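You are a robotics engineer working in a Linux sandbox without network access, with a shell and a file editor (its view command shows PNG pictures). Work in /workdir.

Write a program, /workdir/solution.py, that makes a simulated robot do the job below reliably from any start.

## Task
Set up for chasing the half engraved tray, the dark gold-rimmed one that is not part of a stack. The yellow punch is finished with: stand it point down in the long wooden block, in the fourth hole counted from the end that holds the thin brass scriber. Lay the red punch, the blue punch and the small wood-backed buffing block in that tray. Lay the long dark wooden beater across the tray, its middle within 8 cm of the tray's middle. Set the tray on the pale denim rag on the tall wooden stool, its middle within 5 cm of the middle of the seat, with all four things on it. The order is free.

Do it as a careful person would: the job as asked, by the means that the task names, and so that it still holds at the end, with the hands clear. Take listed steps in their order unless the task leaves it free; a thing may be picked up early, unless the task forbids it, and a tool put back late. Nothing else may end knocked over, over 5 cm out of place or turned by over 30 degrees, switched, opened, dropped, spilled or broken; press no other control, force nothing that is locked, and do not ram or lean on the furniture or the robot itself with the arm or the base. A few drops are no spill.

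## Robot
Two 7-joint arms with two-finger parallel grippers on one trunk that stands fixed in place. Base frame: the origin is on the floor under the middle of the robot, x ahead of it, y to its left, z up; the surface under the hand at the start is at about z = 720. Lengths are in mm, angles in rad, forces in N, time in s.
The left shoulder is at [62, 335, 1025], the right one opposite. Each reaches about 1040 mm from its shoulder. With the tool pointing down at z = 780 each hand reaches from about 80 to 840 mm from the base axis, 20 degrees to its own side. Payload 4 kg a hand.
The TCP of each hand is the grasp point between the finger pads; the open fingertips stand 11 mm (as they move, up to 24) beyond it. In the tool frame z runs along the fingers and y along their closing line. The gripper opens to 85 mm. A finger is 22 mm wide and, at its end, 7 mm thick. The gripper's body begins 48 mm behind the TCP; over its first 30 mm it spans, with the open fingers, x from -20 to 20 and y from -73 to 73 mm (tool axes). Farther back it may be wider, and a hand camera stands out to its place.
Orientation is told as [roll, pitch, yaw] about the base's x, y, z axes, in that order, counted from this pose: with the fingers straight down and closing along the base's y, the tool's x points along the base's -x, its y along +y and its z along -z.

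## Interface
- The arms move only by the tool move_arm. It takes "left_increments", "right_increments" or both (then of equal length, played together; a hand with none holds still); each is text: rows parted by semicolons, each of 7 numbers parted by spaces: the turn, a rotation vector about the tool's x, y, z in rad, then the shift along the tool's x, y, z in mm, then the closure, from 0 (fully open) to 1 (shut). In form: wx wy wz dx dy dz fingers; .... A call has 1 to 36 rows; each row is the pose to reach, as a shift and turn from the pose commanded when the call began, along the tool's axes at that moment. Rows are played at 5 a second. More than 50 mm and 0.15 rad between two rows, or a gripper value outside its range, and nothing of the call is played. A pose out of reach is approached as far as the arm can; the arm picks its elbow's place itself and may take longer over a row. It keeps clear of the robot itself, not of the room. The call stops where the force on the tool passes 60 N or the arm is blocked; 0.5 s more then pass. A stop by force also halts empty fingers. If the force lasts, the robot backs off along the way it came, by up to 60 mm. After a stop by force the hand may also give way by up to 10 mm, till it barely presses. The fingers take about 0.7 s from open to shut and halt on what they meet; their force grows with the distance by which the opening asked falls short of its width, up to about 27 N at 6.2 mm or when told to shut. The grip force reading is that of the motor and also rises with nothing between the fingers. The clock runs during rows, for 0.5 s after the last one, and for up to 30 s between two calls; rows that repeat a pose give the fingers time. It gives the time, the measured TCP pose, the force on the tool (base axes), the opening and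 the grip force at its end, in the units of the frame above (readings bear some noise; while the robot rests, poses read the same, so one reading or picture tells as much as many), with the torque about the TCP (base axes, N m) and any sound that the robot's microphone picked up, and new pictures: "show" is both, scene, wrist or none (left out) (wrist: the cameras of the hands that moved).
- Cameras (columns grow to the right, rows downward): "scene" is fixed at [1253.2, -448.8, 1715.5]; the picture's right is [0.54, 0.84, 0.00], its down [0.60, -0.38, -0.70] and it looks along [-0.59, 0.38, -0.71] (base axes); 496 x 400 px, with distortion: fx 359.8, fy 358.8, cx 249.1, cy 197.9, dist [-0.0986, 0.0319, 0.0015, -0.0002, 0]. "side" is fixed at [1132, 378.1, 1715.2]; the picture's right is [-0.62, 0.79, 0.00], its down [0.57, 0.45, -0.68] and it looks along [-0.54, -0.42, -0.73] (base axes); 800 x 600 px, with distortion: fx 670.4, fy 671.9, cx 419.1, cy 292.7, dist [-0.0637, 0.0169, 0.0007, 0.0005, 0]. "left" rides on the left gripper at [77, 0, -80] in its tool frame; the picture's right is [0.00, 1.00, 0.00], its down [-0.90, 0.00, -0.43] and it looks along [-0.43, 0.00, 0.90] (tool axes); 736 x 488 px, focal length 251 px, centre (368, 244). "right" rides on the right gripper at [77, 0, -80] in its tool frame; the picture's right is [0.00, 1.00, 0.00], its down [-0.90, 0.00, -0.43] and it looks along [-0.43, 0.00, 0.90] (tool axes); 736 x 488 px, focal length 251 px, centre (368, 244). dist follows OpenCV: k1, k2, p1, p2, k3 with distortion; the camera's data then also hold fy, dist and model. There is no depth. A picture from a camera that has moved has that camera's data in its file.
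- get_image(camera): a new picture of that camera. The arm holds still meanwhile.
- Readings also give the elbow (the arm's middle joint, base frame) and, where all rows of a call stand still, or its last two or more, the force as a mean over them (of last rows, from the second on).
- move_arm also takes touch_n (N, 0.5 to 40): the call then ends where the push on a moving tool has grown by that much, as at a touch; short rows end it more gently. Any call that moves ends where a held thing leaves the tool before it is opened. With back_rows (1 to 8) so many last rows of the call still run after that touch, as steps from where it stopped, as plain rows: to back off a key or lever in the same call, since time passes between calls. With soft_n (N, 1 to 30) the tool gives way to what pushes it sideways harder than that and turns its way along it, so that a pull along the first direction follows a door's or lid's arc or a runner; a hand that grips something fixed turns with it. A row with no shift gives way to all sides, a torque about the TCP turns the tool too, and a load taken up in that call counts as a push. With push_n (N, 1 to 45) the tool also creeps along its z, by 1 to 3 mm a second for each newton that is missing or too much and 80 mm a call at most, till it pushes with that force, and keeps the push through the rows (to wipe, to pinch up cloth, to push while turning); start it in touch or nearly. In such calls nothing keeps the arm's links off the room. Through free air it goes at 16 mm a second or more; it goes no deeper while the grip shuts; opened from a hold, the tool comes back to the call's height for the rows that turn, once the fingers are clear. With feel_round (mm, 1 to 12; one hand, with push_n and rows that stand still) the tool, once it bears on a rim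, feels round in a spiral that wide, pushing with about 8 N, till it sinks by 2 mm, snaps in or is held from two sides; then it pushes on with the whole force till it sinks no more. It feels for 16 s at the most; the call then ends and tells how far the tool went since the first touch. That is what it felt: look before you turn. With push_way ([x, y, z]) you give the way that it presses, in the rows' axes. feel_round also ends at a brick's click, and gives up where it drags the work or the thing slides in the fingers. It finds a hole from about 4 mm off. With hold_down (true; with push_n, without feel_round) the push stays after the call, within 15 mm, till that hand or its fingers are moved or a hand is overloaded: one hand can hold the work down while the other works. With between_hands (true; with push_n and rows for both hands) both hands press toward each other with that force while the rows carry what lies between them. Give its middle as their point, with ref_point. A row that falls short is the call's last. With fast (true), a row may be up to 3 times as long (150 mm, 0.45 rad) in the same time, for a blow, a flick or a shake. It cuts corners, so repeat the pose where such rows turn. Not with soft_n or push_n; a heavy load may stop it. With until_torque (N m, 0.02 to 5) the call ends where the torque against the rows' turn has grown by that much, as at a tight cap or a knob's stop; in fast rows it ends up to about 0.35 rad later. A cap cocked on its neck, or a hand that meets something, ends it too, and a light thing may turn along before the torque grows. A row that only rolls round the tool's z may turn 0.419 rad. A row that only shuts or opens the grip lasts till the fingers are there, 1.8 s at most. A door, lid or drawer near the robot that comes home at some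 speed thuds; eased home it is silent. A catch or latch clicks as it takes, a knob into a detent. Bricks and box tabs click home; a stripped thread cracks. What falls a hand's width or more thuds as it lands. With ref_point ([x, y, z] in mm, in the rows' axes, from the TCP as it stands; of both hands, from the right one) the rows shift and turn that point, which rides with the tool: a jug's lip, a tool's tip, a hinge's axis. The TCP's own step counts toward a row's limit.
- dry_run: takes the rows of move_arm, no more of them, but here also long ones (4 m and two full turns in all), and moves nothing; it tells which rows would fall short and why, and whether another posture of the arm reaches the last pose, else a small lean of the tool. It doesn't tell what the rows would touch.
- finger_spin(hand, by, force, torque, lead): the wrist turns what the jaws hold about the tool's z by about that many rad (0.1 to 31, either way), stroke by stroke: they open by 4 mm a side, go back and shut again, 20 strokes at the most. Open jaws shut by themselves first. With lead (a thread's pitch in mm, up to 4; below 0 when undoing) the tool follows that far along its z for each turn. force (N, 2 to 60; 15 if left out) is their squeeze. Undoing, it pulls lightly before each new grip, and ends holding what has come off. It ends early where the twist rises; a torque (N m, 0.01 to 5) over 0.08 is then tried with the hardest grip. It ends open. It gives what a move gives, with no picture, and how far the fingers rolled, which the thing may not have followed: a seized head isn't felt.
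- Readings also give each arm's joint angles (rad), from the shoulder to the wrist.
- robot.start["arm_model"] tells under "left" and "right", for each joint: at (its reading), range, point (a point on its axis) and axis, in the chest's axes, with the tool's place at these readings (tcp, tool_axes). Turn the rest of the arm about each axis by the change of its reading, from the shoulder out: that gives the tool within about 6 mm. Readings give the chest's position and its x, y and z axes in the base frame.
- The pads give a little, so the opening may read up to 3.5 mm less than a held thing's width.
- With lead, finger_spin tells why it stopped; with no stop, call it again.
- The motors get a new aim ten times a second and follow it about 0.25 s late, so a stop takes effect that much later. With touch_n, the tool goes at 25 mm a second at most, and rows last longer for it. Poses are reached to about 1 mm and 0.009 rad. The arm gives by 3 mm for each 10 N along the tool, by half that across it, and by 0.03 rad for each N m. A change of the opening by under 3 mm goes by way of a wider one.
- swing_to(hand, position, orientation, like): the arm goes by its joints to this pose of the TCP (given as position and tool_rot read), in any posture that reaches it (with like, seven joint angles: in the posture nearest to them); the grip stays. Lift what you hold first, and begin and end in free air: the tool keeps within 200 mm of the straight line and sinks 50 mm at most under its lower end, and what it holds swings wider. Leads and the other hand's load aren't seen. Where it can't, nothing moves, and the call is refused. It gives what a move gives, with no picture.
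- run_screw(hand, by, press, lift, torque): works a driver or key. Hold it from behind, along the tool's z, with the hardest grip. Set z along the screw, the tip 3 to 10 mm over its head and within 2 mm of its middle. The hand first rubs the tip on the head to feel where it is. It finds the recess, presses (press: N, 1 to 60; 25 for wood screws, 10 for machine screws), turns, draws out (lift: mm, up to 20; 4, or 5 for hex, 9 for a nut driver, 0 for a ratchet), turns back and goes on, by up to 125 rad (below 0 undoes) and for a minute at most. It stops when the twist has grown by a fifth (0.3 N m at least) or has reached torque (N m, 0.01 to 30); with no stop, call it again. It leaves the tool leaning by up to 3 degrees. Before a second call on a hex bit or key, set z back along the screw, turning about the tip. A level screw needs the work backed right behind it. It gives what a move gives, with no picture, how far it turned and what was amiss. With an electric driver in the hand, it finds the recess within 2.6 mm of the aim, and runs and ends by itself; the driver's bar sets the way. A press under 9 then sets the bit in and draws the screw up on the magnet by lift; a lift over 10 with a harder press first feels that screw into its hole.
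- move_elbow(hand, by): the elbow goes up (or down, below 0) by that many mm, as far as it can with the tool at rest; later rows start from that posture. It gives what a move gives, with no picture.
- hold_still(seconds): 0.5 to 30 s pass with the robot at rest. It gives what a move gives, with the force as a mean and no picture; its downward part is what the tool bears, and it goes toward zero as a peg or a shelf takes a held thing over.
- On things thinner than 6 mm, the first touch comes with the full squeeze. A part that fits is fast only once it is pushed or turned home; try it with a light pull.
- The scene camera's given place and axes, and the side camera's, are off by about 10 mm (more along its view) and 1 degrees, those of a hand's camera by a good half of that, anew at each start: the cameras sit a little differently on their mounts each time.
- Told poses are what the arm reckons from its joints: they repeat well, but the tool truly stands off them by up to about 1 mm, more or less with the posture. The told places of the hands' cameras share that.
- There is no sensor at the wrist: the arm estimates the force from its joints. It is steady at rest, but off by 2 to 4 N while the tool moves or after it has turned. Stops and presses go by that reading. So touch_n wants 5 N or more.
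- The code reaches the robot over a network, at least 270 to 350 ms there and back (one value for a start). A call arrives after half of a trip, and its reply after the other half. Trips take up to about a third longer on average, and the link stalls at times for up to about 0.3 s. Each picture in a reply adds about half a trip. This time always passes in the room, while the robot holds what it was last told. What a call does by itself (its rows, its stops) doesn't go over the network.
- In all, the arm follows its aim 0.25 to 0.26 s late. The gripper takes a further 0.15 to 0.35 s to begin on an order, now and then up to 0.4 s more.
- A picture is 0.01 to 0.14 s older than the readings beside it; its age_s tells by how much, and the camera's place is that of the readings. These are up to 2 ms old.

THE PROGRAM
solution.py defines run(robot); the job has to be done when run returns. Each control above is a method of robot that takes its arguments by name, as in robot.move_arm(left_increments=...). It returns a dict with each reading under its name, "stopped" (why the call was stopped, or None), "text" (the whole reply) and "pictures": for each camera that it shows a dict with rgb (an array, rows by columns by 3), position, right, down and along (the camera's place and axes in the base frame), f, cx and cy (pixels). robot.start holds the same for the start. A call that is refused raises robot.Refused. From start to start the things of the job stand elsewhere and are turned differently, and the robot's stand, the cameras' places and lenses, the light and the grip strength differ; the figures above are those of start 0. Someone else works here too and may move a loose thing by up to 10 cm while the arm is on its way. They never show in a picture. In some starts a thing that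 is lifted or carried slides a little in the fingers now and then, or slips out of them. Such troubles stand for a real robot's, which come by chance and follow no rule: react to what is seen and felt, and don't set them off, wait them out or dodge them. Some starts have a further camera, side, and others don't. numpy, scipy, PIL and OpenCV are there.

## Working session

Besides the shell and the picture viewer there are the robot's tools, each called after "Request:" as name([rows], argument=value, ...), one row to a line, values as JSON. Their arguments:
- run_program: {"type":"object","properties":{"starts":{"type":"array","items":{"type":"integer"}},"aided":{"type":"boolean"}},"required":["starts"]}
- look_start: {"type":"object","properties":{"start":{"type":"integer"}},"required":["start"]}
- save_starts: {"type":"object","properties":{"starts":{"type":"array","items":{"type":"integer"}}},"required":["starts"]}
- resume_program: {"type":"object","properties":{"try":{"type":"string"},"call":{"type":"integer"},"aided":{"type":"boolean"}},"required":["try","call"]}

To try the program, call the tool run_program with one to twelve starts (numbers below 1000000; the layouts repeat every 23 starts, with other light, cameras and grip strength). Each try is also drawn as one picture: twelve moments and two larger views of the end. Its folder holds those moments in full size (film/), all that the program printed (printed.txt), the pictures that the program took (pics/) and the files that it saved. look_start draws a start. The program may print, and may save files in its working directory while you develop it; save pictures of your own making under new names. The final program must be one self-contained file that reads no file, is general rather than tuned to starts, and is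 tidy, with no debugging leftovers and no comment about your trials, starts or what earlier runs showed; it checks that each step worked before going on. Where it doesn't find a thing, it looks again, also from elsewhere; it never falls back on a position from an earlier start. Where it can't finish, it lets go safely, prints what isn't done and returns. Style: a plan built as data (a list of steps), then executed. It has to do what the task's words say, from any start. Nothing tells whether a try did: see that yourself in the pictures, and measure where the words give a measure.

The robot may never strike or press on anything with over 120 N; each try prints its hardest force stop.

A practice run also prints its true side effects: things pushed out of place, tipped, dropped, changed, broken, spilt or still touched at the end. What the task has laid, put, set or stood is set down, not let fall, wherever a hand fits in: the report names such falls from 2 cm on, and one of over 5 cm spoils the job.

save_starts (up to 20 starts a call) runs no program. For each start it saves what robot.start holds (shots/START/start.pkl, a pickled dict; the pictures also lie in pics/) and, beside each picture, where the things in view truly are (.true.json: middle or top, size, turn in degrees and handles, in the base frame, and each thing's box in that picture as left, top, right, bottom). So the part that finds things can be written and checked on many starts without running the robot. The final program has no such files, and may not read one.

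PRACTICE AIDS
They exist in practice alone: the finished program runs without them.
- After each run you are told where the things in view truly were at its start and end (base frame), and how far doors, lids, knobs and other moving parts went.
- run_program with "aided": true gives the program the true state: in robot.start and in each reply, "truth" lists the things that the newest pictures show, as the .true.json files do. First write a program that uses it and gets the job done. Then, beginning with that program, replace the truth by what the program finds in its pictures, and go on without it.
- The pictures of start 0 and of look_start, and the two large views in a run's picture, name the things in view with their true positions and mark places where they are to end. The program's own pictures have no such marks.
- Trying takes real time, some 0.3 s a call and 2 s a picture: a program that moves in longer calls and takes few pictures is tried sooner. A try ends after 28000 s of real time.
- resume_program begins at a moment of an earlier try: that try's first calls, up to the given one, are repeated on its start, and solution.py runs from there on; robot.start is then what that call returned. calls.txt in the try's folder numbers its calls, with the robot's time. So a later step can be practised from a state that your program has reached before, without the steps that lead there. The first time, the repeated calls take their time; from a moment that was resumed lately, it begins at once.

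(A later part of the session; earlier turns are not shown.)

View /workdir/runs/025_start101/film.png

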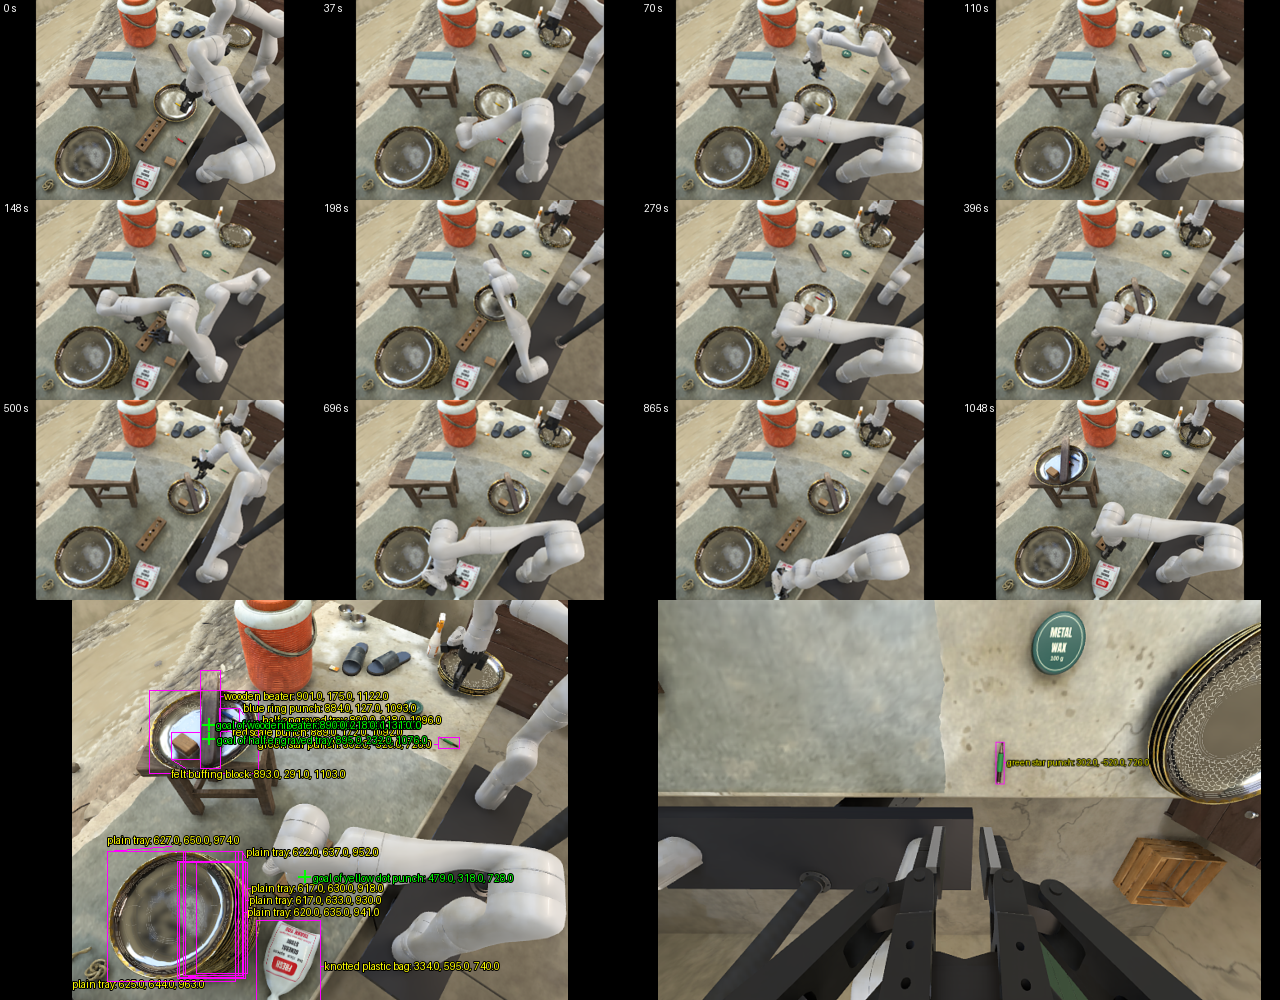

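```bash
cd /workdir; ls; wc -l src/*.py; cat src/e_goals.py
```

```text
cal.pkl
dev.py
e1.py
e2.py
e3.py
e4.py
e5.py
e6.py
e7.py
e8.py
e9.py
ed.py
ex.py
fake.py
fall.sh
lg.py
log.py
log.txt
mk.sh
mont.py
mv.py
pics
rec.pkl
rp.py
runs
shots
solution.py
src
src_v1
src_v2
src_v3
start0
t1.py
t10.py
t11.py
t12.py
t13.py
t14.py
t15.py
t16.py
t17.py
t18.py
t19.py
t2.py
t20.py
t21.py
t22.py
t23.py
t24.py
t25.py
t26.py
t27.py
t28.py
t3.py
t4.py
t5.py
t6.py
t7.py
t8.py
t9.py
tab.py
tr.py
util.py
v
xl.py
xlib.py
  119 src/a_geo.py
  170 src/b_view.py
  473 src/c_find.py
  289 src/d_body.py
  183 src/e_goals.py
  660 src/f_work.py
 1894 total
# ------------------------------------------------------------------ grips

FINGER_HALF_WIDTH = 11.0


@dataclass(frozen=True, eq=False)
class Grip:
    kind: Kind
    tool: np.ndarray    # the tool's pose in the thing's frame
    width: float        # of the thing between the pads
    opening: float      # of the fingers before and after

    @property
    def name(self):
        return self.kind.name

    def thing(self):
        """The held thing as spheres in the tool frame."""
        return carry_spheres(inverse(self.tool), self.kind.body)

    def holding(self):
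        return np.vstack([hand_spheres(self.width), self.thing()])

    def fills(self, gap):
        return 0.4 * self.width < gap < self.width + 20


def top_grip(kind, yaw, lean, above, along=0.0, slack=24.0):
    """Fingers that straddle the thing at `along`, their lowest corner `above` its underside."""
    length, width, thickness = kind.half
    width, axes = 2 * (length if yaw % 180 else width), leaning(yaw, lean)
    tips = vec(along, 0, above - thickness + FINGER_HALF_WIDTH * abs(np.sin(np.radians(lean))))
    tips[:2] += min(thickness, 10) * axes[:2, 2]
    return Grip(kind, pose(tips - finger_reach(width) * axes[:, 2], axes), width, min(width + slack, OPEN))


def grips(kind, T, aim):
    """The ways to take a thing that is at the pose T and is to end like the pose aim, best first."""
    if standing(T):
        return [top_grip(kind, 180, -lean, -4, along=-10) for lean in (26, 18, 35)]
    if standing(aim):
        return [top_grip(kind, 180, -lean, 1, along=-10) for lean in (18, 26, 12)]
    if kind.name in PUNCHES:
        return [top_grip(kind, yaw, lean, 1, along, slack) for along, slack in ((0, 24), (0, 12), (-28, 12), (18, 12))
                for lean in (0, 15, -15, 30, 50) for yaw in (0, 180)]
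    if kind.name == BUFFER:
        return [top_grip(kind, yaw, lean, 2 * kind.half[2] - 28, 0, slack) for slack in (24, 12)
                for lean in (0, -15, 15, -28, 28, 50) for yaw in (0, 90)]
    return [top_grip(kind, 0, lean, 2 * kind.half[2] - 25, along, 18) for along in (0, 15, -15) for lean in (0, 20, 45, 52, 58)]


@dataclass(frozen=True)
class Pinch:
    """A grip that lies flat on the tray's sloping wall. The wrists must be wide apart while the tray is near
    and closer together when it is far, so the pads may swivel on the wall along the way."""
    grip: Grip
    swivel: np.ndarray  # a rotation vector in the tool frame
    cost: float

    def path(self, flight, tool):
        """The poses of a tool that starts at `tool` in the tray's frame, while the tray follows the flight."""
        gone = np.linalg.norm(flight[:, :2, 3] - flight[0, :2, 3], axis=1)
        pads, turns = pose((0, 0, 5)), np.tile(np.eye(4), (len(flight), 1, 1))
        turns[:, :3, :3] = Rotation.from_rotvec(np.outer(gone / gone[-1], self.swivel)).as_matrix()
        return flight @ tool @ pads @ turns @ inverse(pads)


def pinches(hand):
    """The ways for a hand to hold its side of the tray, best first: across from the other hand, and with little swivel."""
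    sign, found = 1 if hand == "left" else -1, []
    for side, skew, roll in itertools.product(range(70, 127, 4), range(-10, 41, 10), (0, 180)):
        axes = leaning(180, 53) @ about("z", 90) @ about("y", -sign * skew) @ about("z", roll)
        grip = Grip(KINDS[TRAY], level((0, 0, 0), sign * side) @ pose((152, 0, 12), axes), 3.5, 22)
        found += [Pinch(grip, about("z", roll) @ np.radians([0, -sign * swivel, 0]), abs(side - 90) + 1.2 * swivel + 0.25 * abs(skew))
                  for swivel in range(0, min(43 - skew, 33), 6)]
    return sorted(found, key=lambda pinch: pinch.cost)


def rolled(T, facing):
    """The frames of a standing punch, all round its own axis, beginning with the one that faces that bearing."""
    tilt = pose(T[:3, 3], turn(np.cross(-UP, T[:3, 0])))
    return [tilt @ upright((0, 0, 0), yaw) for yaw in fanned(facing, 15, 11)]


def frames(name, T, shoulder):
    """The frames that describe a thing's pose equally well."""
    if name in PUNCHES:
        return rolled(T, bearing(shoulder - T[:3, 3])) if standing(T) else [T]
    return [T, T @ level((0, 0, 0), 180)]


# ------------------------------------------------------------------ goals
# A goal gives the poses that would meet it, best first, and tells whether the scene meets it.

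def lies_in_tray(scene, name):
    if name not in scene.poses or TRAY not in scene.poses or standing(scene.poses[name]):
        return False
    place, tray = scene.place(name), scene.place(TRAY)
    return flat_distance(place, tray) < TRAY_FLOOR_RADIUS + 15 and abs(place[2] - tray[2]) < 25


@dataclass(frozen=True)
class InTray:
    """Things lie side by side along the line from the robot, so that the beater's line hides none of them."""
    aside: float    # to the left of the tray's middle
    support, words = TRAY, "lie in the tray"

    def aims(self, scene, name):
        ahead, half = bearing(scene.place(TRAY)), scene.kinds[name].half[:2]
        spots = [xy for xy in area(fanned(0, 14, 4), fanned(self.aside, 6, 28))
                 if np.hypot(*(np.abs(xy[:2]) + half)) < TRAY_FLOOR_RADIUS + 3]
        spots.sort(key=lambda xy: np.hypot(2 * xy[0], xy[1] - self.aside) + 100 * (abs(xy[1]) < KINDS[BEATER].half[1] + half[1]))
        places = carry(level(scene.place(TRAY), ahead), spots)
        return scene.resting(scene.kinds[name], np.array([(x, y, ahead + yaw) for x, y, _ in places for yaw in (0, 180)]))

    def met(self, scene, name):
        return lies_in_tray(scene, name)


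@dataclass(frozen=True)
class InHole:
    number: int
    support, words = BLOCK, "stand point down in its hole"

    def aims(self, scene, name):
        return rolled(upright(scene.hole(self.number) + (KINDS[name].half[0] - HOLE_DEPTH) * UP, 0), 200)

    def met(self, scene, name):
        return standing(scene.poses[name]) and flat_distance(scene.place(name), scene.hole(self.number)) < 15


@dataclass(frozen=True)
class OnSeat:
    within: float
    support, words = SEAT, "stand on the middle of the seat"

    def aims(self, scene, name):
        middle = scene.place(SEAT) + KINDS[name].half[2] * UP
        return [level(middle, yaw) for yaw in fanned(0, 10, 3)]

    def met(self, scene, name):
        place, seat = scene.place(name), scene.place(SEAT)
        return place[2] > seat[2] and flat_distance(place, seat) < self.within


@dataclass(frozen=True)
class AcrossTray:
    within: float
    support, words = TRAY, "lie across the tray"

    def aims(self, scene, name):
        tray = scene.place(TRAY)
        middle = tray + (KINDS[TRAY].half[2] + scene.kinds[name].half[2]) * UP
        return [level(middle, bearing(tray) + yaw + flip) @ pose((0, aside, 0))
                for yaw in fanned(0, 15, 6) for aside in fanned(0, 12, 4) for flip in (0, 180)]

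    def met(self, scene, name):
        T, tray = scene.poses[name], scene.place(TRAY)
        ends = carry(T, [(side * KINDS[name].half[0], 0, 0) for side in (-1, 1)])
        return (flat_distance(T[:3, 3], tray) < self.within and T[2, 3] > tray[2]
                and max(flat_distance(end, tray) for end in ends) > TRAY_RADIUS)


@dataclass(frozen=True)
class Aside:
    """A free place on the table, between the arms, from which a thing can be taken anew."""
    support = None

    def aims(self, scene, name):
        places = area(fanned(scene.bare[0], 40, 1), fanned(scene.bare[1], 40, 1))
        return scene.resting(scene.kinds[name], np.array([(x, y, yaw) for x, y, _ in places for yaw in (-45, 135, -20, 160, -70, 110)]))


@dataclass(frozen=True)
class Back:
    """The place that a thing was taken from."""
    origin: np.ndarray
    support = None

    def aims(self, scene, name):
        return [self.origin]
```

```bash
cd /workdir; cat src/f_work.py
```

```text
# ------------------------------------------------------------------ looking and handling

CAMERA_PLACE, CAMERA_AXIS = vec(77, 0, -80), unit(vec(-0.43, 0, 0.9))     # in the tool frame
TABLE_MIDDLE, TABLE_REACH = vec(560, 0, TABLE), vec(380, 750)
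STEEP, SLANTED = (25, 42, 58), (48, 58, 0)     # leans of the tool; at 25 degrees the camera looks straight down
PARKED = {"left": vec(350, 430, 1100), "right": vec(350, -430, 1100)}

# Poses high above everything from which the bench is surveyed: hand, place, yaw and lean of the tool.
OUTLOOKS = [
    ("right", (380, -420, 1130), 90, 20),
    ("left", (400, 230, 1200), -90, 20),
    ("left", (540, 300, 1300), -10, 50),
    ("left", (600, 40, 1300), 15, 50),
]
FURTHER_OUTLOOKS = [
    ("left", (400, 420, 1250), 20, 30),
    ("left", (520, 480, 1320), 30, 55),
    ("right", (450, -560, 1200), -30, 25),
    ("right", (560, -250, 1320), 10, 55),
    ("right", (450, -100, 1200), 40, 25),
]

AMPLE_ROOM, LEAST_ROOM = 8.0, 1.5
LEAD_IN, HOVER, LIFT, ABOVE = 52.0, 85.0, 70.0, (110.0, 60.0)
TRAY_LIFT = 32.0
TOUCH_N, GUARD_N, FIRM_N = 6, 9, 14


class Impasse(Setback):
    """There is no way to do a step as things stand."""


def entry(grasp):
    return grasp @ pose((0, 0, -LEAD_IN))


def hover(grasp):
    return shifted(entry(grasp), HOVER * UP)


def lookout(grasp):
    """A pose above a grasp of the tray, high enough for a picture of all of it."""
    return shifted(hover(grasp), 100 * UP)


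def way_out(grasp):
    """The path of the open hand from a grasp to its hover."""
    return np.concatenate([grasp[None], straight(grasp, entry(grasp), 20), straight(entry(grasp), hover(grasp), 25)])


def way_in(grasp):
    """The path of the open hand from its lookout to a grasp of the tray."""
    return np.concatenate([straight(lookout(grasp), hover(grasp), 40), way_out(grasp)[::-1]])


def other(hand):
    return HANDS[1 - HANDS.index(hand)]


def by_room(options, room_of):
    """The options with ample room in their own order, then the tight ones, the roomiest first."""
    tight = []
    for option in options:
        room = room_of(option)
        if room >= AMPLE_ROOM:
            yield option
        elif room >= LEAST_ROOM:
            tight.append((room, option))
    yield from (option for _, option in sorted(tight, key=lambda pair: -pair[0]))


class Mover:
    """Moves the hands through free air."""

    def __init__(self, robot):
        self.body, self.scene = Body(robot), Scene()

    def planner(self, hand, without=(), alone=False):
        """A planner for the hand; alone, it counts on the other arm making way."""
        obstacles = {name: distance for name, distance in self.scene.obstacles().items() if name not in without}
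        if not alone:
            obstacles["other arm"] = spheres_distance(self.body.spheres(other(hand)))
        return Planner(self.body.arms[hand], obstacles | ROBOT_FRAME)

    def travel(self, paths):
        if self.body.play(paths):
            raise Setback(f"a hand was stopped on its way: {self.body.readings['stopped']}")

    def go(self, hand, goals):
        """Takes the empty hand to the first of the goals that it can get to. False if there is none."""
        planner, start = self.planner(hand), self.body.tool(hand)
        clear = (goal for goal in goals if planner.arm.spans(goal) and planner.room(goal[None], hand_spheres(OPEN)) > 25)
        for goal in itertools.islice(clear, 12):
            for route in planner.routes(start, goal, self.body.angles(hand)):
                self.travel({hand: route.path})
                return True
        return False

    def park(self, hand):
        if hand not in self.body.loads and np.linalg.norm(self.body.tool(hand)[:3, 3] - PARKED[hand]) > 90:
            if not self.go(hand, [pose(PARKED[hand] + rise * UP, leaning(yaw, 0)) for yaw in fanned(0, 60, 3) for rise in (0, 80)]):
                raise Setback(f"the {hand} hand finds no free way back")
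            self.body.unwind(hand)

    def free_hands(self, place):
        """The empty hands, the one on that place's side first."""
        return [hand for hand in (HANDS if place[1] > -200 else HANDS[::-1]) if hand not in self.body.loads]


class Looker(Mover):
    """Keeps the scene up to date."""

    def view_from(self, hand, goals):
        """A view from the first of the tool poses that the hand can get to, or None."""
        self.body.openings[hand] = OPEN
        return self.body.view(hand) if self.go(hand, goals) else None

    def outlooks(self, poses):
        """Views from those of the poses that a free hand can get to."""
        for hand, place, yaw, lean in poses:
            if hand not in self.body.loads:
                if flat_distance(place, self.body.tool(other(hand))[:3, 3]) < 300:
                    self.park(other(hand))
                view = self.view_from(hand, [pose(vec(*place) + rise * UP, leaning(yaw, lean)) for rise in (0, 60)])
                if view:
                    yield view

    def look(self, place, distance, turned=0, leans=STEEP):
        """A view of a place from above, at the first of the tool's leans that a free hand can manage."""
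        for hand in self.free_hands(place):
            self.park(other(hand))
            outward, goals = bearing(place - self.body.arms[hand].shoulder), []
            for lean, farther, yaw in itertools.product(leans, (0, 70), fanned(outward + turned, 30, 5)):
                axes = leaning(yaw, lean)
                goals.append(pose(place - axes @ (CAMERA_PLACE + (distance + farther) * CAMERA_AXIS), axes))
            view = self.view_from(hand, goals)
            if view:
                return view
        raise Setback("no hand can get a view of the place")

    def look_at(self, name, farther=0, turned=0):
        """A view of where a thing was last. A standing punch hides its sleeve from straight above."""
        T, distance = self.scene.poses[name], 380 if name in (TRAY, BEATER) else 300
        return self.look(T[:3, 3], distance + farther, turned, SLANTED if standing(T) else STEEP)

    def spot(self, name, views, near, reach, in_passing=False):
        """Finds a thing in the views and notes its pose. If it is not there, its old pose is in doubt.
        A sighting in passing can confirm a pose or cast doubt on it, but does not settle a new one."""
        scene = self.scene
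        sighting, old = find(scene, name, views, near, reach), scene.poses.get(name)
        if sighting is None:
            scene.doubtful.add(name)
            return False
        score, kind, T = sighting
        same = old is not None and agree(name, old, T)
        if name == BLOCK and old is not None:
            T = T @ level((0, 0, 0), 0 if old[:3, 0] @ T[:3, 0] > 0 else 180)
            scene.block_read &= same
        clearer_stands = in_passing or same and name in (BLOCK, TRAY)
        if not clearer_stands or score > scene.scores[name] - 0.02:
            scene.scores[name], scene.kinds[name], scene.poses[name] = score, kind, T
        scene.doubtful.discard(name)
        if in_passing and not same:
            scene.doubtful.add(name)
        return True

    def refresh(self, view, sought=()):
        """Finds anew the sought things, and whatever else ought to be in plain view."""
        for name in THINGS:
            if name in self.scene.poses and (name in sought or in_plain_view(self.scene, name, view)):
                self.spot(name, [view], self.scene.place(name), 130, name not in sought and self.scene.knows(name))

    def search(self, name):
        """Makes sure of a thing's pose: looks where it was last, from several sides, then everywhere."""
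        if self.scene.knows(name):
            return
        if name in self.scene.poses:
            near = self.scene.place(name)
            for farther, turned, reach in ((0, 0, 150), (90, -80, 300), (90, 80, 300)):
                view = self.look_at(name, farther, turned)
                self.refresh(view)
                if self.spot(name, [view], near, reach):
                    return
        views = self.outlooks(OUTLOOKS + FURTHER_OUTLOOKS)
        if name == SEAT or not any(self.spot(name, [view], TABLE_MIDDLE, TABLE_REACH) for view in views):
            raise Impasse(f"the {name} is nowhere to be seen")

    def study_block(self):
        """Looks closely at the block, to tell its ends apart and see what stands in it."""
        scene, views = self.scene, []
        for turned in (-50, 0, -100, 50):
            self.search(BLOCK)
            views.append(self.look(scene.place(BLOCK), 290, turned))
            self.refresh(views[-1], [BLOCK])
            for name in PUNCHES:
                if not scene.knows(name):
                    self.spot(name, views[-1:], scene.place(BLOCK), 150)
            scene.block_read = scene.knows(BLOCK) and read_block(scene, views[-2:])
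            if scene.block_read:
                return views
        raise Setback("the scriber's end of the block cannot be told")

    def note_seat(self, views):
        found = find_seat(views)
        if found:
            self.scene.poses[SEAT], self.scene.seat_half = found
        return bool(found)

    def survey(self):
        """Calibrates the hand cameras on the table top and finds the furniture and the things."""
        scene, body = self.scene, self.body
        views = [body.view(hand, body.robot.start["pictures"][hand]) for hand in HANDS]
        views += self.outlooks(OUTLOOKS)
        calibrate(views)
        scene.stacks, further = find_stacks(views), self.outlooks(FURTHER_OUTLOOKS)
        while not self.note_seat(views[::-1]) and (view := next(further, None)):
            views.append(view)
        for name in THINGS:
            self.spot(name, views[:4], TABLE_MIDDLE, TABLE_REACH)
        if SEAT in scene.poses:
            views.append(self.look(scene.place(SEAT), 380))
        views += self.study_block()
        calibrate(views)
        self.note_seat(views[::-1])
        self.refresh(views[-1], [BLOCK])
        self.search(TRAY)
        scene.bare = scene.place(TRAY)


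class Worker(Looker):
    """Takes things and puts them down."""

    def supports(self, kind, T):
        """What a thing rests on, or stands in, at the pose T."""
        centres, radii, obstacles = carry(T, kind.body[:, :3]), kind.body[:, 3], self.scene.obstacles()

        def bears(distance):
            near = distance(centres) - radii
            return (near < 0).any() if standing(T) else ((near < 4) & (distance(centres + UP) - radii > near + 0.6)).any()
        return [name for name in ("table", TRAY, BLOCK, SEAT) if name != kind.name and name in obstacles and bears(obstacles[name])]

    def room_to_take(self, planner, T, grip):
        """The room that the open hand has round a thing at the pose T, and on its way there."""
        grasp = T @ grip.tool
        if not planner.arm.spans(way_out(grasp)).all():
            return -np.inf
        return planner.room(way_out(shifted(grasp, 4 * UP))[:6], hand_spheres(grip.opening), self.supports(grip.kind, T))

    def room_to_put(self, planner, T, grip):
        """The room that a thing has at the pose T, and the hand as it opens and leaves."""
        grasp, supports = T @ grip.tool, self.supports(grip.kind, T)
        if not planner.arm.spans(way_out(grasp)[:4]).all():
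            return -np.inf
        room = planner.room(way_out(shifted(grasp, 4 * UP))[:6], hand_spheres(grip.opening), supports)
        return room if standing(T) else min(room, planner.room(grasp[None], grip.thing(), supports))

    def bringings(self, planner, grip, start, angles, aims):
        """Aims that the held thing can be brought to, each with the route to a pose above it."""
        def routes(grasp):
            for above in (shifted(grasp, height * UP) for height in ABOVE):
                onward = np.concatenate([straight(above, grasp, 40), way_out(grasp)[1:4]])
                for route in planner.routes(start, above, angles, grip):
                    if planner.trace(onward, route.angles) is not None:
                        yield route

        for aim in itertools.islice(by_room(aims, lambda aim: self.room_to_put(planner, aim, grip)), 6):
            if route := next(routes(aim @ grip.tool), None):
                yield aim, route

    def plan_taking(self, hand, name, goal, alone=False):
        """A frame of the thing and a grip that serve the goal, with the hand's route to the hover; or None."""
        scene, body = self.scene, self.body
        aims, start = goal.aims(scene, name), body.tool(hand)
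        empty, laden = self.planner(hand, alone=alone), self.planner(hand, [name], alone)
        options = [(T, grip) for grip in grips(scene.kinds[name], scene.poses[name], aims[0])
                   if empty.arm.spans(np.array(aims) @ grip.tool).any()
                   for T in frames(name, scene.poses[name], empty.arm.shoulder)]
        at_hand = [(T, grip) for T, grip in options if alike(start, hover(T @ grip.tool), 20, 7)]
        for some in (at_hand, options):
            for T, grip in itertools.islice(by_room(some, lambda option: self.room_to_take(laden, *option)), 12):
                grasp = T @ grip.tool
                lifted = shifted(grasp, LIFT * UP)
                for route in empty.routes(start, hover(grasp), body.angles(hand)):
                    angles = laden.trace(np.concatenate([way_out(grasp)[::-1], straight(grasp, lifted, 25)]), route.angles)
                    if angles is not None and next(self.bringings(laden, grip, lifted, angles, aims), None):
                        return T, grip, route
        return None

    def lower(self, hand, goal, beyond, force=TOUCH_N):
        """Lowers the tool toward goal, and a little beyond, until it touches. Gives its height over goal."""
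        body = self.body
        if body.tool(hand)[2, 3] < goal[2, 3] + 12 or not body.line(hand, shifted(goal, 8 * UP), 5, touch_n=max(force, GUARD_N)):
            body.line(hand, shifted(goal, -beyond * UP), 2, touch_n=force)
        return body.tool(hand)[2, 3] - goal[2, 3]

    def withdraw(self, hand, opening):
        """Opens the fingers and takes the hand away from what is between them."""
        body = self.body
        body.fingers(hand, opening)
        grasp = body.tool(hand)
        rise = [hover(grasp)] if body.arms[hand].spans(hover(grasp)) else []
        body.play({hand: np.concatenate([straight(grasp, entry(grasp), 10), *(straight(entry(grasp), T, 25) for T in rise)])})

    def close_on(self, hand, T, grip):
        """Brings the open fingers round the thing and shuts them. False if they did not get it."""
        body, grasp = self.body, T @ grip.tool
        if body.line(hand, entry(grasp), 20):
            return False
        if grip.name in PUNCHES and not standing(T):
            # The pads reach a lying punch's middle only just above the ground, so that is felt for.
            if body.line(hand, shifted(grasp, 9 * UP), 5, touch_n=GUARD_N) or self.lower(hand, grasp, 10) > 5:
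< truncated lines 312-371 >
...vel({hand: route.path})
            if goal.support is None:
                return aim
            self.refresh(body.view(hand), [goal.support])
            self.search(goal.support)
            if goal.support == BLOCK and not scene.block_read:
                raise Setback("the block is not where it was seen before")
        raise Setback(f"the place for the {grip.name} keeps changing")

    def set_down(self, hand, grasp, force=TOUCH_N, sag=16):
        """Lowers the load until it rests. False if that was not with the tool at the pose grasp, or up to sag above it."""
        height = self.lower(hand, grasp, 16)
        if height > 8:      # an end that hangs low touches first
            height = self.lower(hand, grasp, 16, force)
        return -14 < height < sag

    def insert(self, hand, aim):
        """Lowers the held punch into the hole, feeling for the way in. False if it does not go in."""
        body, grasp = self.body, aim @ self.body.loads[hand].grip.tool

        def probe(trial):
            """Goes over to the trial just above where the tool is, then down. Gives the height it stops at."""
            height = min(body.tool(hand)[2, 3] - grasp[2, 3] + 4, HOLE_DEPTH + 12)
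            body.line(hand, shifted(body.tool(hand), 4 * UP), 5)
            body.line(hand, shifted(trial, height * UP), 12)
            body.line(hand, shifted(trial, -12 * UP), 2.5, touch_n=TOUCH_N)
            return body.tool(hand)[2, 3] - grasp[2, 3]

        # A punch that has turned in the fingers has its point farther out or in.
        for outward, aside in ((0, 0), (7, 0), (-7, 0), (0, 5), (0, -5), (14, 0), (-14, 0), (21, 0), (-21, 0)):
            mouth = shifted(grasp, aim[:3, :3] @ (0, aside, outward))
            first = probe(mouth)
            if first < HOLE_DEPTH - 12:
                break
        else:
            return False
        # With the point in, the sleeve may still catch on the hole's edge.
        height = first
        for angle in np.arange(8) * 135:
            if height < max(3.5, first - 6):
                break
            height = probe(shifted(mouth, 2.8 * heading(angle)))
        if height < 18:
            self.nestle(hand, aim)
        return height < 18

    def nestle(self, hand, aim):
        """Leans the punch lightly into a corner of its hole. Let go without that, it may topple and skid to a slant."""
        corners = [self.scene.poses[BLOCK][:3, :3] @ heading(angle) for angle in range(45, 360, 90)]
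        corner, tool = max(corners, key=lambda way: way @ aim[:3, 2]), self.body.tool(hand)
        leant = pose(tool[:3, 3] + UP + 7 * corner, turn(np.radians(1.5) * np.cross(UP, corner)) @ tool[:3, :3])
        self.body.play({hand: np.array([shifted(tool, UP), *straight(shifted(tool, UP), leant, 2), leant, shifted(leant, -corner)])})

    def put(self, hand, goal):
        body, grip = self.body, self.body.loads[hand].grip
        aim = self.carry_to(hand, goal)
        if not (self.insert(hand, aim) if standing(aim) else self.set_down(hand, aim @ grip.tool)):
            body.line(hand, shifted(body.tool(hand), 50 * UP), 8)
            raise Setback(f"the {grip.name} did not come to rest where it should")
        self.unload(hand, aim)
        self.scene.fallen.discard(grip.name)
        self.withdraw(hand, grip.opening)

    def empty_hands(self):
        """Sets down what the hands still hold, and notes what has slipped from them."""
        scene, body = self.scene, self.body
        for hand, load in list(body.loads.items()):
            grip = load.grip
            for goal in (Back(load.origin), Aside()):
                if hand in body.loads and grip.fills(body.gap(hand)):
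                    with contextlib.suppress(Setback):
                        self.put(hand, goal)
            if hand in body.loads:
                T = body.tool(hand) @ inverse(grip.tool)
                T = scene.resting(grip.kind, vec(*T[:2, 3], bearing(T[:3, 0]))[None])[0]
                self.unload(hand, T)
                scene.fallen.add(grip.name)
                if grip.fills(body.gap(hand)):
                    self.lower(hand, pose((*body.tool(hand)[:2, 3], TABLE), body.tool(hand)[:3, :3]), 0)
                    self.withdraw(hand, grip.opening)

    def bring(self, name, goal):
        """Brings a thing to its goal, or to a free place if no grip serves both ends. False if neither can be done."""
        for stage in (goal, Aside()):
            if hand := self.take(name, stage):
                self.put(hand, stage)
                return True
        return False

    def perform(self, name, goal):
        """One try at a step: makes sure where things are, moves the thing, and looks at the result."""
        scene = self.scene
        self.search(goal.support)
        self.search(name)
        if not scene.block_read:
            self.study_block()
        if not is_done(scene, name, goal):
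            if not self.bring(name, goal):
                raise Impasse(f"no hand can bring the {name} to its place")
            self.refresh(self.look_at(name), [name])


class Porter(Worker):
    """Also carries the tray, which takes both hands."""

    def flight(self, start, aim):
        """A free, level path for the laden tray from start to above aim, or None."""
        scene, laden = self.scene, [TRAY, *self.scene.riders()]
        outline = np.vstack([carry_spheres(inverse(start) @ scene.poses[name], scene.kinds[name].body) for name in laden])
        planner, top = self.planner("left", laden, alone=True), max(start[2, 3], aim[2, 3]) + TRAY_LIFT
        for aside in ((40, 0), (0, 0), (-50, -30), (-100, -60)):
            path = np.concatenate([start[None], sweep(start, start[:3, 3] + 24 * UP, 6)])
            # It comes in from higher up, in case it hangs low in the fingers as it passes the seat's edge.
            for place, yaw in ((vec(*start[:2, 3] + aside, top + 40), 0), (vec(*aim[:2, 3], top), bearing(aim[:3, 0]))):
                path = np.concatenate([path, sweep(path[-1], place, TRAY_PACE, yaw=np.radians(yaw))])
            if planner.airy(start, path[1:], outline, 12):
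                return path
        return None

    def holds(self, hand, start, flights):
        """For each flight, the best pinch with which the hand can follow it and the route to that pinch; or None."""
        body, options = self.body, pinches(hand)
        empty, beside = self.planner(hand, alone=True), self.planner(hand, [TRAY], alone=True)
        laden = self.planner(hand, [TRAY, *self.scene.riders()], alone=True)

        @functools.cache
        def room(grip):
            return self.room_to_take(beside, start, grip)

        @functools.cache
        def routes(grip):
            return empty.routes(body.tool(hand), lookout(start @ grip.tool), body.angles(hand))

        def whole_way(pinch, flight):
            path = pinch.path(flight, pinch.grip.tool)
            down = shifted(path[-1], -TRAY_LIFT * UP)
            return np.concatenate([way_in(path[0]), path, straight(path[-1], down, 25), way_out(down)[1:4]])

        def best(flight):
            ways = ((pinch, whole_way(pinch, flight)) for pinch in by_room(options, lambda pinch: room(pinch.grip)))
            ways = ((pinch, way) for pinch, way in ways if laden.arm.spans(way).all() and laden.room(way, hand_spheres(22), ["table", SEAT]) > 5)
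            for pinch, way in itertools.islice(ways, 10):
                for route in routes(pinch.grip):
                    if laden.trace(way, route.angles) is not None:
                        return pinch, route
            return None

        return [best(flight) for flight in flights]

    def plan_carrying(self, goal):
        """An aim of the goal and, for each hand, a pinch and the route to it; or None."""
        start = level(self.scene.place(TRAY))
        flights = [(aim, flight) for aim in goal.aims(self.scene, TRAY) if (flight := self.flight(start, aim)) is not None]
        holds = [self.holds(hand, start, [flight for _, flight in flights]) for hand in HANDS]
        plans = [(aim, dict(zip(HANDS, pair))) for (aim, _), *pair in zip(flights, *holds) if all(pair)]
        return min(plans, key=lambda plan: sum(pinch.cost for pinch, _ in plan[1].values()), default=None)

    def pinch(self, hand, grip, route):
        """Closes a hand on the rim, after a look from above it."""
        scene, body, expected = self.scene, self.body, self.scene.place(TRAY)
        body.openings[hand] = grip.opening
        self.travel({hand: route.path})
        self.refresh(body.view(hand), [TRAY])
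        if not scene.knows(TRAY) or flat_distance(scene.place(TRAY), expected) > 12:
            raise Setback("the tray is not where it was seen before")
        if not self.close_on(hand, level(scene.place(TRAY)), grip):
            scene.doubtful.add(TRAY)
            self.withdraw(hand, grip.opening)
            raise Setback("the fingers did not get the tray")

    def fly(self, aim, pinched):
        """Carries the pinched tray to aim and sets it down. If that fails, it goes back down where it came from."""
        scene, body, start = self.scene, self.body, level(self.scene.place(TRAY))
        flight, laden = self.flight(start, aim), [TRAY, *scene.riders()]
        if flight is None:
            raise Setback("there is no free way for the tray")
        paths = {hand: pinch.path(flight, inverse(start) @ body.tool(hand))[1:] for hand, pinch in pinched.items()}
        if any(self.planner(hand, laden, alone=True).trace(path, body.angles(hand)) is None for hand, path in paths.items()):
            raise Setback("an arm could not follow the tray from the posture that it is in")
        body.loads = {hand: Load(pinch.grip, start) for hand, pinch in pinched.items()}
        scene.doubtful.update(laden, PUNCHES)       # the hands pass close by the block, too
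        try:
            self.travel(paths)
            if not self.set_down("left", shifted(body.tool("left"), (aim[2, 3] - flight[-1, 2, 3]) * UP), FIRM_N, TRAY_LIFT):
                raise Setback("the tray did not come to rest where it should")
        except Setback:
            if not all(pinch.grip.fills(body.gap(hand)) for hand, pinch in pinched.items()):
                scene.fallen.update(laden)
            body.loads = {}
            reached = np.linalg.norm(paths["left"][:, :3, 3] - body.tool("left")[:3, 3], axis=1).argmin()
            back = {hand: path[reached::-1] for hand, path in paths.items()}
            if not body.play({hand: path[:-18] for hand, path in back.items()}):
                body.play({hand: path[-18:] for hand, path in back.items()}, touch_n=2 * FIRM_N)
            raise
        finally:
            body.loads = {}
        scene.poses.update({name: aim @ inverse(start) @ scene.poses[name] for name in laden})
        scene.fallen.discard(TRAY)

    def drag(self, hand):
        """Slides the tray toward one hand, away from what hems in the other. False if that cannot be done."""
        scene, body, start = self.scene, self.body, level(self.scene.place(TRAY))
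        laden = [TRAY, *scene.riders()]
        empty, beside, free = (self.planner(hand, without) for without in ([], [TRAY], laden))
        options = sorted({pinch.grip for pinch in pinches(hand)}, key=lambda grip: tuple(grip.tool[0, ::-1]))
        for grip in by_room(options, lambda grip: self.room_to_take(beside, start, grip)):
            grasp, pull = start @ grip.tool, 60 * heading(bearing(grip.tool[:3, 3]))
            way = np.concatenate([way_in(grasp), way_out(shifted(grasp, pull))])
            if free.room(shifted(start, pull)[None], KINDS[TRAY].body, ["table"]) > AMPLE_ROOM:
                for route in empty.routes(body.tool(hand), lookout(grasp), body.angles(hand)):
                    if free.trace(way, route.angles) is not None:
                        self.pinch(hand, grip, route)
                        scene.poses.update({name: shifted(scene.poses[name], pull) for name in laden})
                        scene.doubtful.update(laden)
                        body.line(hand, shifted(body.tool(hand), pull), 5, touch_n=2 * FIRM_N)
                        self.withdraw(hand, grip.opening)
                        return True
        return False

    def bring(self, name, goal):
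        if name != TRAY:
            return super().bring(name, goal)
        self.park("right")
        plan, pinched = self.plan_carrying(goal), {}
        if plan is None:
            return flat_distance(self.scene.place(TRAY), self.scene.bare) < 140 and any(map(self.drag, HANDS[::-1]))
        try:
            for hand, (pinch, route) in plan[1].items():
                self.pinch(hand, pinch.grip, route)
                pinched[hand] = pinch
            self.fly(plan[0], pinched)
        finally:
            for hand, pinch in reversed(pinched.items()):
                self.withdraw(hand, pinch.grip.opening)
        return True


# ------------------------------------------------------------------ the job

# The blue punch leaves the block first, to make room for the fingers at the fourth hole.
PLAN = [
    (BLUE, InTray(aside=-90)),
    (YELLOW, InHole(number=4)),
    (RED, InTray(aside=-48)),
    (BUFFER, InTray(aside=72)),
    (BEATER, AcrossTray(within=60)),
    (TRAY, OnSeat(within=35)),
]
ATTEMPTS = 12


def is_done(scene, name, goal):
    """A thing that fell is not done even where it fell into its place: it is to be set down there."""
    return scene.knows(name) and scene.knows(goal.support) and name not in scene.fallen and goal.met(scene, name)


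def attempt(worker, action, *arguments):
    """Runs an action. Gives None, or the setback after telling it and emptying the hands."""
    try:
        return action(*arguments)
    except Setback as setback:
        print(f"Setback: {setback}.")
        with contextlib.suppress(Setback):
            worker.empty_hands()
        return setback


def execute(worker, plan):
    """Always takes up the first step that is not done. One that is at an impasse even after a fresh look
    waits until another is done."""
    scene, attempts, impasses = worker.scene, collections.Counter(), collections.Counter()
    while steps := [(name, goal) for name, goal in plan
                    if not is_done(scene, name, goal) and attempts[name] < ATTEMPTS and impasses[name] < 2]:
        name, goal = steps[0]
        attempts[name] += 1
        if isinstance(attempt(worker, worker.perform, name, goal), Impasse):
            impasses[name] += 1
            scene.doubtful.add(name)
        elif is_done(scene, name, goal):
            impasses.clear()


def run(robot):
    worker = Porter(robot)
    if any(attempt(worker, worker.survey) is None for _ in range(2)):
        execute(worker, PLAN)
    for hand in HANDS:
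        attempt(worker, worker.park, hand)
    left_over = [f"Not done: the {name} was not seen to {goal.words}." for name, goal in PLAN if not is_done(worker.scene, name, goal)]
    print("\n".join(left_over) or "Done.")
```

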